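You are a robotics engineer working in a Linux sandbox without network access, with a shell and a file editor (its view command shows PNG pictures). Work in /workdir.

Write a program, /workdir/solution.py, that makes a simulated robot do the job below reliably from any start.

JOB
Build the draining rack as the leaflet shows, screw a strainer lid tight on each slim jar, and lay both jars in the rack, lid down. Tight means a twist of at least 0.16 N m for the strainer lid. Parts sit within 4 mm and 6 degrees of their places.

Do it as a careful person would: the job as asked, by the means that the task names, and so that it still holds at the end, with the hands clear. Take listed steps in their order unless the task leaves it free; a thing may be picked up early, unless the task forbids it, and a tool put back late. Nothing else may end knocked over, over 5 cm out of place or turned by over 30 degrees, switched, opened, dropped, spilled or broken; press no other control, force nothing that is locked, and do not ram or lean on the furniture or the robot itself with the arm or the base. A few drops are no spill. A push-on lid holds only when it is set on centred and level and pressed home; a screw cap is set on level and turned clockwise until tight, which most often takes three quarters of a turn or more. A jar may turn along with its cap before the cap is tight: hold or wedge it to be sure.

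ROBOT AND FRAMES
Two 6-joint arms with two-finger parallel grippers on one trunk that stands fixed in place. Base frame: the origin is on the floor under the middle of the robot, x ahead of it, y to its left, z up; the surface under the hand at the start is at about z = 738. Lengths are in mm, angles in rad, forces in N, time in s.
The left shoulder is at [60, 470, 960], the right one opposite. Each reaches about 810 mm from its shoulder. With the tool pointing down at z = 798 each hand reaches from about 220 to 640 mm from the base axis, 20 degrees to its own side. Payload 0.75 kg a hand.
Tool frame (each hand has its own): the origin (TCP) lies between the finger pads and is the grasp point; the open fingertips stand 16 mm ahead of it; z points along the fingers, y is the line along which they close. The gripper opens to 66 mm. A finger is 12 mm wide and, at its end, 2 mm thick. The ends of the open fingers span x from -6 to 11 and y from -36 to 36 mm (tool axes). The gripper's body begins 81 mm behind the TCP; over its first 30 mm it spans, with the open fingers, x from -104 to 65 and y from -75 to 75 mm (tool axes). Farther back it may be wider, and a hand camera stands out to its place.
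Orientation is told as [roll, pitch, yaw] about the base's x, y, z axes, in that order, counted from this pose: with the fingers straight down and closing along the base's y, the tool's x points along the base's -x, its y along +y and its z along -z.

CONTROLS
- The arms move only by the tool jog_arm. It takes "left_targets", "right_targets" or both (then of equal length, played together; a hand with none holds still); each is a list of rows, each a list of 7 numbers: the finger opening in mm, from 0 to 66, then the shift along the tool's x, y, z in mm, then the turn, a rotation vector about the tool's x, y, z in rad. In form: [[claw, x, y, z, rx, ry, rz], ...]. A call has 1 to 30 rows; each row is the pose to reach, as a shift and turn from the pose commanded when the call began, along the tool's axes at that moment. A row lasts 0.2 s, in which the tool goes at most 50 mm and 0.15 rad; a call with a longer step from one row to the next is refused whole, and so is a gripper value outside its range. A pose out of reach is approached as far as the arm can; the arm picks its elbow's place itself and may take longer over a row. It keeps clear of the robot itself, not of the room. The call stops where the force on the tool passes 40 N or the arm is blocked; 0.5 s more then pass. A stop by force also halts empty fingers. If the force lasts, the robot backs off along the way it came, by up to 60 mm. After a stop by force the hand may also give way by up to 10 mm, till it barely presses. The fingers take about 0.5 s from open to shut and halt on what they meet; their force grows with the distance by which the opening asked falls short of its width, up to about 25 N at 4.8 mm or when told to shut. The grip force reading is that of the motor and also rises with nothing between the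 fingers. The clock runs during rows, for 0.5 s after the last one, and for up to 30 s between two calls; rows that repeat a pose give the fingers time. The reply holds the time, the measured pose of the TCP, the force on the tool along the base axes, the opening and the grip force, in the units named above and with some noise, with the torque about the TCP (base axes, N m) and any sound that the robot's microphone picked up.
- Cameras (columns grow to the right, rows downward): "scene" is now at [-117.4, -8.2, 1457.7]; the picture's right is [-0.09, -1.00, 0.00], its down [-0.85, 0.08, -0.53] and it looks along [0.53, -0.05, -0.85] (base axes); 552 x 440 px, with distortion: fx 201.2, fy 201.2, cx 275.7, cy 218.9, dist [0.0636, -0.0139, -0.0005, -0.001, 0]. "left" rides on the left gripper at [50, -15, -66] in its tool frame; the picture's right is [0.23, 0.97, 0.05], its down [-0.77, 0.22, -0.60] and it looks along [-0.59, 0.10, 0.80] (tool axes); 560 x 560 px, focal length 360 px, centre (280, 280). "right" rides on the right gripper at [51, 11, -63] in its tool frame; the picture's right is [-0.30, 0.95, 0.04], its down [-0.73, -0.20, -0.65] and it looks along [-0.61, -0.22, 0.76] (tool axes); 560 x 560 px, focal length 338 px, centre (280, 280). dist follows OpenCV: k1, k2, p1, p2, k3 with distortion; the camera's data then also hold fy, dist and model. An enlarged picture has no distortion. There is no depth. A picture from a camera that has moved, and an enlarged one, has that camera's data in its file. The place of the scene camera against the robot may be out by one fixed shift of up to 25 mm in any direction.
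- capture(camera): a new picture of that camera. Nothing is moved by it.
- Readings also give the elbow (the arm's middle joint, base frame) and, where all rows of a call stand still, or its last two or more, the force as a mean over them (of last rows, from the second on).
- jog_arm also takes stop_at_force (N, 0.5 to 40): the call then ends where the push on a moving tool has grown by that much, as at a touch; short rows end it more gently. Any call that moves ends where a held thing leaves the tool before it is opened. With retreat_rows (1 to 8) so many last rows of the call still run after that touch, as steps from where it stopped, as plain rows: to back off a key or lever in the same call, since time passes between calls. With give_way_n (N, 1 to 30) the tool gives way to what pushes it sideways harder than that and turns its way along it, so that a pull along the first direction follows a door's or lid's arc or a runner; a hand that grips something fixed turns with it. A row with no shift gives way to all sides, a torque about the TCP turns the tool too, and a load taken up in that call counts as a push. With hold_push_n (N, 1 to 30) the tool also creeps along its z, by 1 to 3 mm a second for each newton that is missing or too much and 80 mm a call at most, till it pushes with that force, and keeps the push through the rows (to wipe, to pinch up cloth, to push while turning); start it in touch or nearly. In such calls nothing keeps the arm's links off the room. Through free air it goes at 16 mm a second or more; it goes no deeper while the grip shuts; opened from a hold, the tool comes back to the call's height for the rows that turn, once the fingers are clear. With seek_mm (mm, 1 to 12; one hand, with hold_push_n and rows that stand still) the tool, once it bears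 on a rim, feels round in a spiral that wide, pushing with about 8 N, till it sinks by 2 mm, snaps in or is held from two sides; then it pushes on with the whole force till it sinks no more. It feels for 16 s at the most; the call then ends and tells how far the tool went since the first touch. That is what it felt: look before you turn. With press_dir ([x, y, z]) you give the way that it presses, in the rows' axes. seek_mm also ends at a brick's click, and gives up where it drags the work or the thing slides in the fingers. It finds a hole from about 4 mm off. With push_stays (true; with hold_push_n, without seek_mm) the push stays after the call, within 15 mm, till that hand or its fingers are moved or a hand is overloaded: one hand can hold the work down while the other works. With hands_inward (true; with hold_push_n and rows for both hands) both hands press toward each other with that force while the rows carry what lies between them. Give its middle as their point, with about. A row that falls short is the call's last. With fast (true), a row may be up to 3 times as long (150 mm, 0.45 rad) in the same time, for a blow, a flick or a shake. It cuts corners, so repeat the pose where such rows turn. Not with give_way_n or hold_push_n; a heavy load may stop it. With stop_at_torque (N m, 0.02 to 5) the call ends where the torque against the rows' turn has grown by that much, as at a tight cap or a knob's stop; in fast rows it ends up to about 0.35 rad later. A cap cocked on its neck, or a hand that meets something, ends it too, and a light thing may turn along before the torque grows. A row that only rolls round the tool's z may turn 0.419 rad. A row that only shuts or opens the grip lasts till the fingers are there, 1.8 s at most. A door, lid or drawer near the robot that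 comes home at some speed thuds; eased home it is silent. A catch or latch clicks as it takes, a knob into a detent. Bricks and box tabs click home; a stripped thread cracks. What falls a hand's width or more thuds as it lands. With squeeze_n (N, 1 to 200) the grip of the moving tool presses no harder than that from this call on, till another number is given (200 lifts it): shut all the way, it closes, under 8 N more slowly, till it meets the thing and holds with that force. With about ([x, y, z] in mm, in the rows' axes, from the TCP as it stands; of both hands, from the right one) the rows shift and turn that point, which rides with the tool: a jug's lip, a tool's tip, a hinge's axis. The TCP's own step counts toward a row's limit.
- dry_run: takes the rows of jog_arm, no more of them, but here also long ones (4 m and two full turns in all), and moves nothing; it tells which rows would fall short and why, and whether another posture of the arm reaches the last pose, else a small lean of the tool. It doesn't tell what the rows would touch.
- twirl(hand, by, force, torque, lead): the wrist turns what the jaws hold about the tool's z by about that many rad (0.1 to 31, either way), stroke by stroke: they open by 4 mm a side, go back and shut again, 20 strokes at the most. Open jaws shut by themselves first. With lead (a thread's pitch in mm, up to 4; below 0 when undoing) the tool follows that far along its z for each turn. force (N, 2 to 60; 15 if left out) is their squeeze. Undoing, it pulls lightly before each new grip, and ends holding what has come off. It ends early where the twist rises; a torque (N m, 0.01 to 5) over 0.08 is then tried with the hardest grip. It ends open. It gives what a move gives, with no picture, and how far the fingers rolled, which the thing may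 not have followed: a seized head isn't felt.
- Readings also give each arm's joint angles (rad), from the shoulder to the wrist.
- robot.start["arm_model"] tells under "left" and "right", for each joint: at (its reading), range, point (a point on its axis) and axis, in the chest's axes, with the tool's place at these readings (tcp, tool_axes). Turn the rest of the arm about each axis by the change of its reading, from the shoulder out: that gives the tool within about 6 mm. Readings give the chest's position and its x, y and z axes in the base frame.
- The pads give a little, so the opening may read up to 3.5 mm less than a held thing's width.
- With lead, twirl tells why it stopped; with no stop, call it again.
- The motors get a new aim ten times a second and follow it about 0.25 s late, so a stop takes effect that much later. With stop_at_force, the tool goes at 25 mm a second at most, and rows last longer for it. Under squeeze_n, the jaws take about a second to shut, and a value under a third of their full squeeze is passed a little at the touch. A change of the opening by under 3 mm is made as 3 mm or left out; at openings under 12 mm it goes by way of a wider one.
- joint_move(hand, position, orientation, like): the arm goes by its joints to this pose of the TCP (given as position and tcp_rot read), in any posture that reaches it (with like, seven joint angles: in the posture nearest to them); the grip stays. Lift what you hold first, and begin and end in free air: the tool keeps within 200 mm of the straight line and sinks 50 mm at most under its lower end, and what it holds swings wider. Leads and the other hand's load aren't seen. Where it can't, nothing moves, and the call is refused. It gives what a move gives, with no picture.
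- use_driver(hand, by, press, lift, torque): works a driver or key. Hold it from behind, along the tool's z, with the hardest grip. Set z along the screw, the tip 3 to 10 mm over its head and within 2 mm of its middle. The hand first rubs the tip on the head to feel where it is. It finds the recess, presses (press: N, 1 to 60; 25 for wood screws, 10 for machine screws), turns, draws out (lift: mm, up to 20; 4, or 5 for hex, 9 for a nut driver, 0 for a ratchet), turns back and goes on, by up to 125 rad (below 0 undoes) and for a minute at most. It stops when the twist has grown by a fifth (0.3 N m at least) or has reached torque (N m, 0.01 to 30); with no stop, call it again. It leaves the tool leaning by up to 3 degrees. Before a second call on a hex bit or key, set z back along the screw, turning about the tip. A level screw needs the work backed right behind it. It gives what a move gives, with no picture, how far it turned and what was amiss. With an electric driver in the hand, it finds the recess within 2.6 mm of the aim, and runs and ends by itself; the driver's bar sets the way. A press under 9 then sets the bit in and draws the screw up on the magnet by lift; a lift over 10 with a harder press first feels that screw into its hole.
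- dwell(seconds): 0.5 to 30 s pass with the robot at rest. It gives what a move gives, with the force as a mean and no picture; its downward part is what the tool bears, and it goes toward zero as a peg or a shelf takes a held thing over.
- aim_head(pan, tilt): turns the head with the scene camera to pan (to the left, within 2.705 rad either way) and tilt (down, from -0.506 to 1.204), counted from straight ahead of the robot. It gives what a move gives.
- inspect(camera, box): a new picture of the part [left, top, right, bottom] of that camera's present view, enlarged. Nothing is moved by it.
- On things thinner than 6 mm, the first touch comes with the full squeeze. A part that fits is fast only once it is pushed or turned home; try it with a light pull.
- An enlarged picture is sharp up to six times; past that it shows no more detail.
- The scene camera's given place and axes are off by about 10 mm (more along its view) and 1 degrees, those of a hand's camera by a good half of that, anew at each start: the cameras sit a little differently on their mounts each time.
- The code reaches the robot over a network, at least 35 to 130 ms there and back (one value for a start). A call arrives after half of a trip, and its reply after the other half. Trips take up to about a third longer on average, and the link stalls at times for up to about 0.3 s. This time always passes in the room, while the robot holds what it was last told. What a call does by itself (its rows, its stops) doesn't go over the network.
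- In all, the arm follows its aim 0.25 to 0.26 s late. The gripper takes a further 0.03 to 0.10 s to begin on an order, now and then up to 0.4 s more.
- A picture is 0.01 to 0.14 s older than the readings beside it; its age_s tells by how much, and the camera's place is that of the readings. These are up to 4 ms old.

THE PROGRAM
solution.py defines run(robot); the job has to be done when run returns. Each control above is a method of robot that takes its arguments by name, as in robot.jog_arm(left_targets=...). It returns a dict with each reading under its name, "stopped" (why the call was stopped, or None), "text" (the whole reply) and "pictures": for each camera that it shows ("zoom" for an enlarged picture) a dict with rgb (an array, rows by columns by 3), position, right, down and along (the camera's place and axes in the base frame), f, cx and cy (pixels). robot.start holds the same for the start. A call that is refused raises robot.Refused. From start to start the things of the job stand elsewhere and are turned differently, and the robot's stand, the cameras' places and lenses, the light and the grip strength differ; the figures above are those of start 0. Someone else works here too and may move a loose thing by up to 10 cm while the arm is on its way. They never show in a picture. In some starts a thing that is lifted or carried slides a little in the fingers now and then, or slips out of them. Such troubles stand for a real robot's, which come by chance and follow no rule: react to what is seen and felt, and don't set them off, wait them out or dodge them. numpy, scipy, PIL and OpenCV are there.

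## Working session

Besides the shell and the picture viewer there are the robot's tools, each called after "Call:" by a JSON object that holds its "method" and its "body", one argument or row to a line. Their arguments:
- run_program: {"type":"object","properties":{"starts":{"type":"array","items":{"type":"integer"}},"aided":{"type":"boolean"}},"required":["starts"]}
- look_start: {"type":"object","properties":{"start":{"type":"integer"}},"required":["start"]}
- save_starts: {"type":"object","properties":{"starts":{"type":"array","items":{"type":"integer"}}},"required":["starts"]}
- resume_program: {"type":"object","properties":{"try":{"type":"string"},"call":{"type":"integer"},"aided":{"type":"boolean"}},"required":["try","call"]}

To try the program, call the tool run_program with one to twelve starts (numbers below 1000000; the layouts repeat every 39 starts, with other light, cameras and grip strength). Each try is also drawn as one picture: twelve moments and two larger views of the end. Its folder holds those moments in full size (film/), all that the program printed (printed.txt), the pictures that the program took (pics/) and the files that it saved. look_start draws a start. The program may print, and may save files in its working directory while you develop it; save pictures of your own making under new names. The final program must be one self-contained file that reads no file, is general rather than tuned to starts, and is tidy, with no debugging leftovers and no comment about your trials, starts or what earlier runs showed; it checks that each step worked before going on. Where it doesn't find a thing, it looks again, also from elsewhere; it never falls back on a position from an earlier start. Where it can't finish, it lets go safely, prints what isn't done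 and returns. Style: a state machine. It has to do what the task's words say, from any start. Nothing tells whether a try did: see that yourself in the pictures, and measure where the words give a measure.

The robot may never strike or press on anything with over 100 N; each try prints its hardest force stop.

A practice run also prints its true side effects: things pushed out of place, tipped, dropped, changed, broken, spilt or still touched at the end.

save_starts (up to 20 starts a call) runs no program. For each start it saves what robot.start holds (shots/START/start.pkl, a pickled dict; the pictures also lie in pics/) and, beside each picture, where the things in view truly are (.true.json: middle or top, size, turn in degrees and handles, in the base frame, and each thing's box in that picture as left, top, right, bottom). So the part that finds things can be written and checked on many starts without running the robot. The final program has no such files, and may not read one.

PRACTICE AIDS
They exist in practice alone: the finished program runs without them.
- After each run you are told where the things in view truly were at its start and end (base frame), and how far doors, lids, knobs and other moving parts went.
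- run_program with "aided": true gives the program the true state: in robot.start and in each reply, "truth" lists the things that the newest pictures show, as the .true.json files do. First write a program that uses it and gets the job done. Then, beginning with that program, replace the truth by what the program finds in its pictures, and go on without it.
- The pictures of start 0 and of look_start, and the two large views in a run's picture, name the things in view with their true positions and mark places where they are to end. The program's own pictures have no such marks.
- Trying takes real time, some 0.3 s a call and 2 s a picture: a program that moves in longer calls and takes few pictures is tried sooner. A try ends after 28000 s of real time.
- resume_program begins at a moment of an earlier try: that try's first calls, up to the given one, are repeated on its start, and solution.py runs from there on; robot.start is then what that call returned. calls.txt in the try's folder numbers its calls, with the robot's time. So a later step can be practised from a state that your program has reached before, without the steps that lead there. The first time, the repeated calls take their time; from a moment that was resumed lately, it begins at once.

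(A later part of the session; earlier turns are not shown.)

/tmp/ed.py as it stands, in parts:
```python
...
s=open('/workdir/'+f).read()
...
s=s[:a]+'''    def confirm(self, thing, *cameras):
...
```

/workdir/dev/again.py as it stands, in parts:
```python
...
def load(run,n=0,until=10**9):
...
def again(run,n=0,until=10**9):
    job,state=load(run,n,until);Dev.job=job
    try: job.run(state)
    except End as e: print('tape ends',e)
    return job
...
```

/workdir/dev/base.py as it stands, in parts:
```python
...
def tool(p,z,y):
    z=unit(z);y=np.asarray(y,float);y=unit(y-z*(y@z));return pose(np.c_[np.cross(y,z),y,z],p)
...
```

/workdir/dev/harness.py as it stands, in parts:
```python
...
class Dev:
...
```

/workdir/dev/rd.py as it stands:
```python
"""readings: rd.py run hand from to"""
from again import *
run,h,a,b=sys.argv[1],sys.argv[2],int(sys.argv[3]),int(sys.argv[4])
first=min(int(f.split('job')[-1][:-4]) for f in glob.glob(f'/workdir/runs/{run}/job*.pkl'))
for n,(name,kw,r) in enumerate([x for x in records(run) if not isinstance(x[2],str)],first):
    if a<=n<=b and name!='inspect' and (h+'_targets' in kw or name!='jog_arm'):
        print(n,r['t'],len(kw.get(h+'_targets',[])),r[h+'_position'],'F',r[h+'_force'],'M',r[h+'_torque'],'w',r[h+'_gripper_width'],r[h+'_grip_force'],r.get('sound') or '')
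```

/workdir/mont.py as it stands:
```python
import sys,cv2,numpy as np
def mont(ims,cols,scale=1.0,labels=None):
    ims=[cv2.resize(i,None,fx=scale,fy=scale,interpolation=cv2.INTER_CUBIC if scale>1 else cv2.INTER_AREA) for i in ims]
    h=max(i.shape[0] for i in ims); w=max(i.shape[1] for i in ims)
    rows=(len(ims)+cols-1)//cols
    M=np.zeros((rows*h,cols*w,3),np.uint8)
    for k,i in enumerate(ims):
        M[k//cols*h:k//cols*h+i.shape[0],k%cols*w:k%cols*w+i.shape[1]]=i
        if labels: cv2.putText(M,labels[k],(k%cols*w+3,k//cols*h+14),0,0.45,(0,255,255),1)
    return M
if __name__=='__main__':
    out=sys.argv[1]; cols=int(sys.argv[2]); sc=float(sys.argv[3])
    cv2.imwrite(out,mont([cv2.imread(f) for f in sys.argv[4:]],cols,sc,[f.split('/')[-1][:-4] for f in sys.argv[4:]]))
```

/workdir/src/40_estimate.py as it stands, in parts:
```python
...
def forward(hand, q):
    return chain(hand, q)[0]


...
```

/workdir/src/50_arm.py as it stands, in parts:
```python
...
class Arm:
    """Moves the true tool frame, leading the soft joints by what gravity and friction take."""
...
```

```bash
cd /workdir && find . -name "*leaf*" | head; ls runs | head -30; ls runs/001* runs/001*/pics | head -60; cat runs/017_start8/printed.txt; tail -30 runs/017_start8/solution.py
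```

```text
002_start1
003_start0
004_start0
005_start0
006_start2
006_start4
006_start7
007_start0
007_start1
007_start3
007_start6
007_start9
008_start0
009_start0
010_start2
010_start7
011_start1
011_start11
011_start2
011_start4
011_start5
011_start8
012_start10
012_start11
012_start4
012_start42
012_start45
012_start48
012_start5
012_start8
EXC ile "solution.py", line 1738, in step
    globals()[state](self.scene)
    ~~~~~~~~~~~~~~~~^^^^^^^^^^^^
  File "solution.py", line 1878, in set_lid
    1/0
    ~^~
ZeroDivisionError: division by zero

        if cams: scene.measure(cams, lid)
        off = inverse(jar.place) @ lid.place
        log('LID', off[:3, 3], off[:2, 2] / DEG, 'M', arm.reply['right_torque'][2],arm.reply['left_torque'][2], 'F', arm.reply['right_force'][2], arm.width, '%.1f'%(arm.tool.q[5] / DEG),'%.2f'%((backward('right',arm.command)[5]-arm.tool.q[5])/.06))
    scene.travel(arm, goal(128))
    for height in (114,):
        measure()
        arm.reach(goal(height), 4.0, tries=2)
    measure()
    arm.line(goal(101), 2.0, free=False, push=-2 * EZ)
    measure()
    for k in range(2):
        spin -= 140 * DEG
        arm.line(goal(99-k), 25.0, free=False, push=-3 * EZ)
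        measure()
    arm.line(goal(98), 25.0, free=False)
    arm.grip(66)
    for k in range(2):
        spin += 140 * DEG
        arm.line(goal(98.5), 35.0, free=False)
    arm.grip(0)
    measure()
    over=0
    for k in range(36):
        spin -= 8 * DEG
        arm.line(goal(97), 25.0, free=False, push=-2 * EZ)
        measure(())
        over+=arm.reply['right_torque'][2]>.3
        if over>7: break
    measure()
    1/0ls: cannot access 'runs/001*': No such file or directory
ls: cannot access 'runs/001*/pics': No such file or directory
```

```bash
cd /workdir && grep -n "jar " runs/016_start8/log.txt | grep match | head -40; ls runs/016_start8/ov | head -60
```

```text
3:[340 463s/132]   match scene jar n=144 q=0.72 s=0.6 [ 0.17  0.05  0.15 -0.06 -0.01 -0.  ]
4:[341 463s/133]   match right jar n=388 q=0.80 s=0.9 [-0.28  0.02  0.28  0.13  0.11 -0.17]
5:[343 465s/135]   match scene jar n=133 q=0.71 s=0.5 [ 0.07 -0.04 -0.05 -0.04 -0.02 -0.  ]
6:[344 465s/135]   match right jar n=389 q=0.77 s=0.4 [-0.1   0.2   0.03  0.04  0.03 -0.02]
7:[346 468s/138]   match scene jar n=63 q=0.69 s=1.1 [ 0.1  -0.1   0.   -0.05 -0.02 -0.  ]
8:[347 468s/138]   match right jar n=398 q=0.58 s=0.8 [-0.15 -0.07 -0.25  0.09  0.09 -0.14]
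9:[350 471s/142]   match scene jar n=67 q=0.74 s=0.6 [ 0.27 -0.11  0.65  0.29 -0.54 -0.37]
10:[351 471s/143]   match right jar n=399 q=0.60 s=1.5 [ 0.01 -0.29  0.49 -0.11  0.43  0.27]
13:[353 476s/149]   match scene jar n=46 q=0.46 s=0.8 [-0.45  0.68 -0.11 -0.04 -0.12 -0.25]
14:[354 476s/149]   match right jar n=361 q=0.57 s=0.3 [-0.11  0.01 -0.04  0.02  0.05  0.08]
17:[360 494s/162]   match right jar n=382 q=0.79 s=0.4 [ 0.46 -0.52  0.09 -0.25 -0.08  0.  ]
18:[361 494s/163]   match left jar n=285 q=0.60 s=1.0 [-0.44 -0.73  0.56 -0.26  0.33 -0.06]
19:[364 497s/165]   match right jar n=382 q=0.76 s=0.1 [ 0.01 -0.    0.02  0.02 -0.01  0.01]
20:[365 497s/166]   match left jar n=312 q=0.59 s=0.7 [-0.17 -0.1   0.08 -0.11  0.18  0.08]
21:[367 500s/168]   match right jar n=382 q=0.67 s=0.2 [-0.01  0.   -0.01 -0.01  0.01 -0.07]
22:[368 500s/169]   match left jar n=324 q=0.50 s=1.4 [-0.34 -1.09  0.92 -0.12 -0.25 -0.13]
23:[372 504s/173]   match scene jar n=142 q=0.76 s=0.8 [-0.69  0.98 -0.55 -0.33 -0.4  -0.04]
24:[373 504s/174]   match left jar n=314 q=0.42 s=1.1 [ 0.53 -0.2  -0.21  0.02 -0.44 -0.15]
37:[389 526s/206]   match left jar n=302 q=0.49 s=0.7 [ 0.7   0.17 -0.51 -0.04  0.02 -0.21]
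39:[390 526s/207]   match scene jar n=113 q=0.38 s=0.9 [-0.17  0.12 -0.42 -0.01  0.23  0.02]
41:[391 526s/208]   match right jar n=59 q=0.61 s=3.5 [-1.71  1.23 -0.11  0.43  1.4   0.06]
44:[395 531s/214]   match left jar n=308 q=0.45 s=1.8 [-0.39 -0.15 -1.31 -0.03  0.03  0.12]
46:[396 531s/215]   match scene jar n=104 q=0.39 s=2.4 [-0.48 -0.77 -0.54 -0.18  0.13  0.27]
48:[397 531s/216]   match right jar n=44 q=0.52 s=3.9 [-1.19  1.65  0.66  0.23  0.45 -0.17]
51:[401 535s/221]   match left jar n=310 q=0.42 s=2.7 [-0.04 -0.13 -2.63 -0.04  0.09  0.21]
53:[402 535s/221]   match scene jar n=97 q=0.36 s=2.9 [-0.2  -1.05 -0.7  -0.11  0.03  0.22]
55:[403 535s/222]   match right jar n=48 q=0.49 s=3.5 [-1.12  0.27  0.82  0.33  0.4   0.37]
58:[405 539s/226]   match left jar n=236 q=0.43 s=2.7 [ 0.73 -0.55 -2.4  -0.09 -0.06  0.07]
60:[406 539s/227]   match scene jar n=83 q=0.39 s=4.5 [-0.57 -2.04  0.05 -0.1   0.1   0.51]
62:[407 539s/228]   match right jar n=48 q=0.44 s=2.0 [-0.99  0.51  0.64  0.05  0.23  0.15]
65:[409 542s/231]   match left jar n=236 q=0.45 s=2.4 [ 0.19 -0.17 -2.87 -0.01  0.    0.17]
67:[410 542s/232]   match scene jar n=83 q=0.36 s=3.4 [-0.54 -1.9   0.24 -0.14  0.09 -0.04]
69:[411 542s/232]   match right jar n=50 q=0.31 s=0.7 [-0.36 -0.35  0.28 -0.02  0.09  0.05]
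72:[413 544s/236]   match left jar n=235 q=0.45 s=2.6 [ 1.03 -0.43 -2.68 -0.04 -0.1   0.13]
74:[414 544s/237]   match scene jar n=82 q=0.23 s=0.8 [ 0.05 -0.47 -0.22 -0.02 -0.03 -0.05]
76:[415 544s/237]   match right jar n=62 q=0.44 s=4.7 [ 3.55 -1.4  -1.4  -0.31 -0.4  -0.  ]
79:[417 547s/241]   match left jar n=235 q=0.46 s=2.2 [ 0.25 -0.34 -2.86 -0.02  0.03  0.12]
81:[418 547s/242]   match scene jar n=84 q=0.25 s=0.5 [ 0.27 -0.17  0.27  0.03 -0.05  0.11]
83:[419 547s/243]   match right jar n=67 q=0.33 s=4.2 [ 3.36 -1.75 -0.42 -0.24 -0.4   0.09]
86:[421 550s/247]   match left jar n=231 q=0.45 s=2.9 [ 2.44 -0.26 -0.06 -0.03 -0.33 -0.13]
0340.jpg
0341.jpg
0343.jpg
0344.jpg
0346.jpg
0347.jpg
0350.jpg
0351.jpg
0353.jpg
0354.jpg
0360.jpg
0361.jpg
0364.jpg
0365.jpg
0367.jpg
0368.jpg
0372.jpg
0373.jpg
0375.jpg
0376.jpg
0378.jpg
0379.jpg
0381.jpg
0382.jpg
0385.jpg
0386.jpg
0389.jpg
0390.jpg
0391.jpg
0395.jpg
0396.jpg
0397.jpg
0401.jpg
0402.jpg
0403.jpg
0405.jpg
0406.jpg
0407.jpg
0409.jpg
0410.jpg
0411.jpg
0413.jpg
0414.jpg
0415.jpg
0417.jpg
0418.jpg
0419.jpg
0421.jpg
0422.jpg
0423.jpg
0425.jpg
0426.jpg
0427.jpg
0429.jpg
0430.jpg
0431.jpg
0433.jpg
0434.jpg
0435.jpg
0437.jpg
```

```bash
cd /workdir && o=runs/016_start8/ov; python mont.py /tmp/m.png 3 0.8 $o/0340.jpg $o/0341.jpg $o/0360.jpg $o/0361.jpg $o/0373.jpg $o/0405.jpg
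```

```text
(no output)
```

View /tmp/m.png

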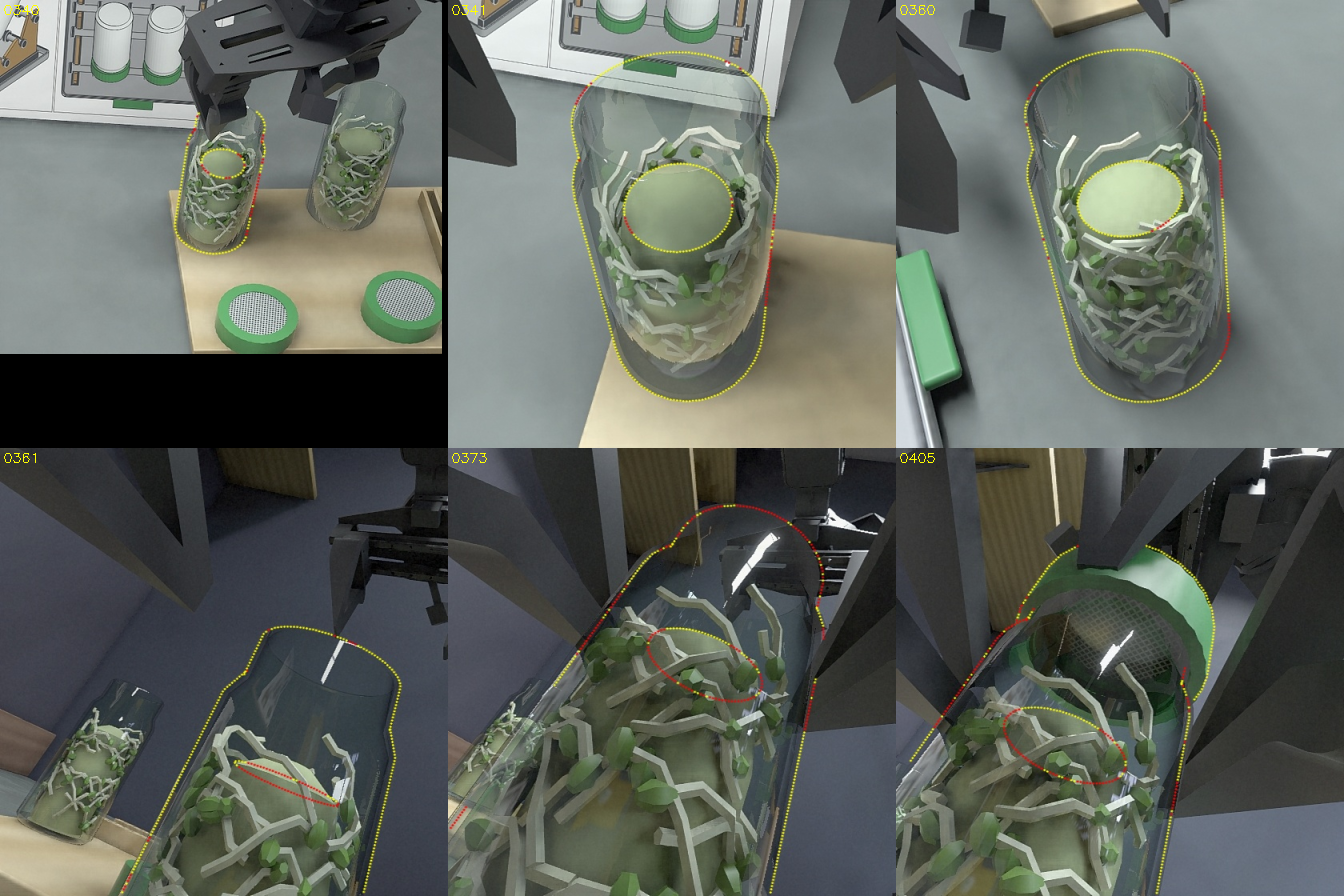

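```bash
cd /workdir && cat py; cat dev/sub.py; ./py dev/rd.py 016_start8 right 337 386; cat > /tmp/t1.py <<'E'
from again import *
_f=Arm.follow
def f(s,path,free=True,push=np.zeros(3)):
    _f(s,path,free,push)
    print(Dev.n,s.hand,s.load and s.load.kind,free,(forward(s.hand,s.tool.q)-forward(s.hand,path[-1]))[:3,3],s.sticking[:,1:3].ravel())
Arm.follow=f
again('016_start8',337,395)
E
./py /tmp/t1.py
```

```text
#!/bin/bash
PYTHONPATH=/workdir/dev:/workdir:$PYTHONPATH exec python "$@"
def sub(f,a,b,n=1):
    f='/workdir/'+f; s=open(f).read(); assert a in s,(f,a); open(f,'w').write(s.replace(a,b,n))
337 452.4 0 [298.0, -221.9, 959.7] F [-3.1, -2.4, 0.7] M [-0.05, 0.14, 0.11] w 65.9 0.1 
339 463.3 19 [585.5, -211.8, 880.2] F [-7.4, -4.2, -1.0] M [-0.02, 0.05, -0.01] w 65.9 0.1 
342 465.0 4 [588.6, -209.6, 866.9] F [-6.3, -3.8, 1.2] M [-0.1, 0.14, 0.03] w 65.9 0.0 
345 468.1 11 [607.1, -202.9, 815.3] F [-5.7, -3.2, 2.6] M [-0.07, 0.16, -0.03] w 65.9 0.1 
348 469.7 3 [607.4, -202.8, 815.4] F [-9.1, -4.8, 0.8] M [0.11, 0.03, 0.03] w 55.3 21.8 
349 471.1 4 [606.3, -203.3, 826.9] F [0.1, -0.8, -5.5] M [0.11, -0.15, -0.03] w 55.3 22.6 
352 475.7 15 [455.0, -90.2, 812.5] F [0.8, 0.3, 0.0] M [-0.09, 0.05, 0.0] w 55.3 21.8 
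355 478.1 8 [456.6, -88.5, 807.0] F [-4.3, -3.7, 4.7] M [-0.24, 0.17, -0.07] w 55.3 22.1 
356 480.4 3 [456.6, -88.5, 807.0] F [-0.4, -0.3, 0.4] M [-0.02, 0.0, -0.01] w 65.9 0.1 
357 483.3 12 [435.2, -98.0, 875.5] F [4.6, 5.5, -2.0] M [0.11, -0.14, 0.05] w 65.9 0.0 
358 487.4 17 [439.2, -184.8, 919.4] F [4.5, 3.5, -1.2] M [-0.02, -0.18, -0.07] w 65.9 0.0 
374 508.2 15 [509.0, -221.9, 809.0] F [-4.7, -2.8, 1.8] M [0.11, -0.04, -0.01] w 65.9 0.1 
377 509.8 4 [508.8, -222.1, 794.9] F [1.9, 0.6, 1.7] M [-0.05, 0.14, -0.01] w 65.9 0.0 
380 512.4 9 [508.2, -222.0, 758.6] F [0.0, -0.5, 1.9] M [-0.06, 0.18, -0.02] w 65.9 0.2 
383 514.0 3 [508.1, -221.7, 758.6] F [-2.9, -1.4, 4.0] M [-0.11, -0.02, 0.03] w 56.7 22.4 
384 516.6 10 [508.7, -221.8, 790.9] F [0.5, 1.2, -3.7] M [0.03, -0.13, 0.05] w 56.7 22.2 
338 left None True [ 0.52 -0.23 -0.19] [0.92 1.08 1.26 0.44]
339 right None True [ 1.37 -1.02 -0.  ] [0.9  1.13 1.19 0.63]
342 right None True [-0.38  0.36 -0.02] [0.94 1.13 1.19 0.72]
345 right None True [ 0.61 -0.39 -0.13] [0.92 1.13 1.19 0.67]
349 right jar False [-1.09 -0.56 -0.48] [0.92 1.13 1.19 0.67]
352 right jar True [-2.35 -0.09 -1.91] [0.92 0.96 1.19 0.67]
355 right jar False [-0.63  1.35  2.68] [0.92 0.96 1.19 0.67]
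357 right None False [0.72 0.14 3.03] [0.92 0.96 1.19 0.67]
358 right None True [-0.28  0.72  2.16] [0.92 0.99 1.1  0.67]
359 left None True [-0.89  0.36 -0.27] [0.94 1.08 1.26 0.5 ]
362 left None True [-2.1  -0.07 -0.35] [0.97 1.08 1.26 0.58]
363 left None True [ 0.14  0.73 -1.37] [0.97 1.08 1.26 0.61]
366 left None True [-1.25  0.35 -0.61] [1.03 1.08 1.26 0.7 ]
369 left None True [-0.76  0.48 -0.54] [1.07 1.08 1.26 0.8 ]
371 left jar False [-0.1  -0.    0.01] [1.07 1.08 1.26 0.8 ]
374 right None True [ 0.3  -0.87  0.18] [0.9  0.99 1.1  0.57]
377 right None True [ 0.15 -0.48  1.14] [0.96 0.93 1.1  0.57]
380 right None True [-0.62 -0.22 -0.28] [0.94 0.97 1.1  0.57]
384 right lid False [ 0.63 -0.17  2.36] [0.94 0.97 1.1  0.57]
388 right lid True [-0.32  0.14 -0.08] [0.94 1.12 1.1  0.57]
392 right lid True [-0.86 -0.97 -0.47] [0.99 1.12 1.1  0.65]
393 right lid True [-0.75 -0.93 -0.43] [0.99 1.12 1.1  0.65]
394 right lid True [-0.64 -1.04 -1.42] [0.99 1.12 1.1  0.65]
tape ends 395 inspect
```

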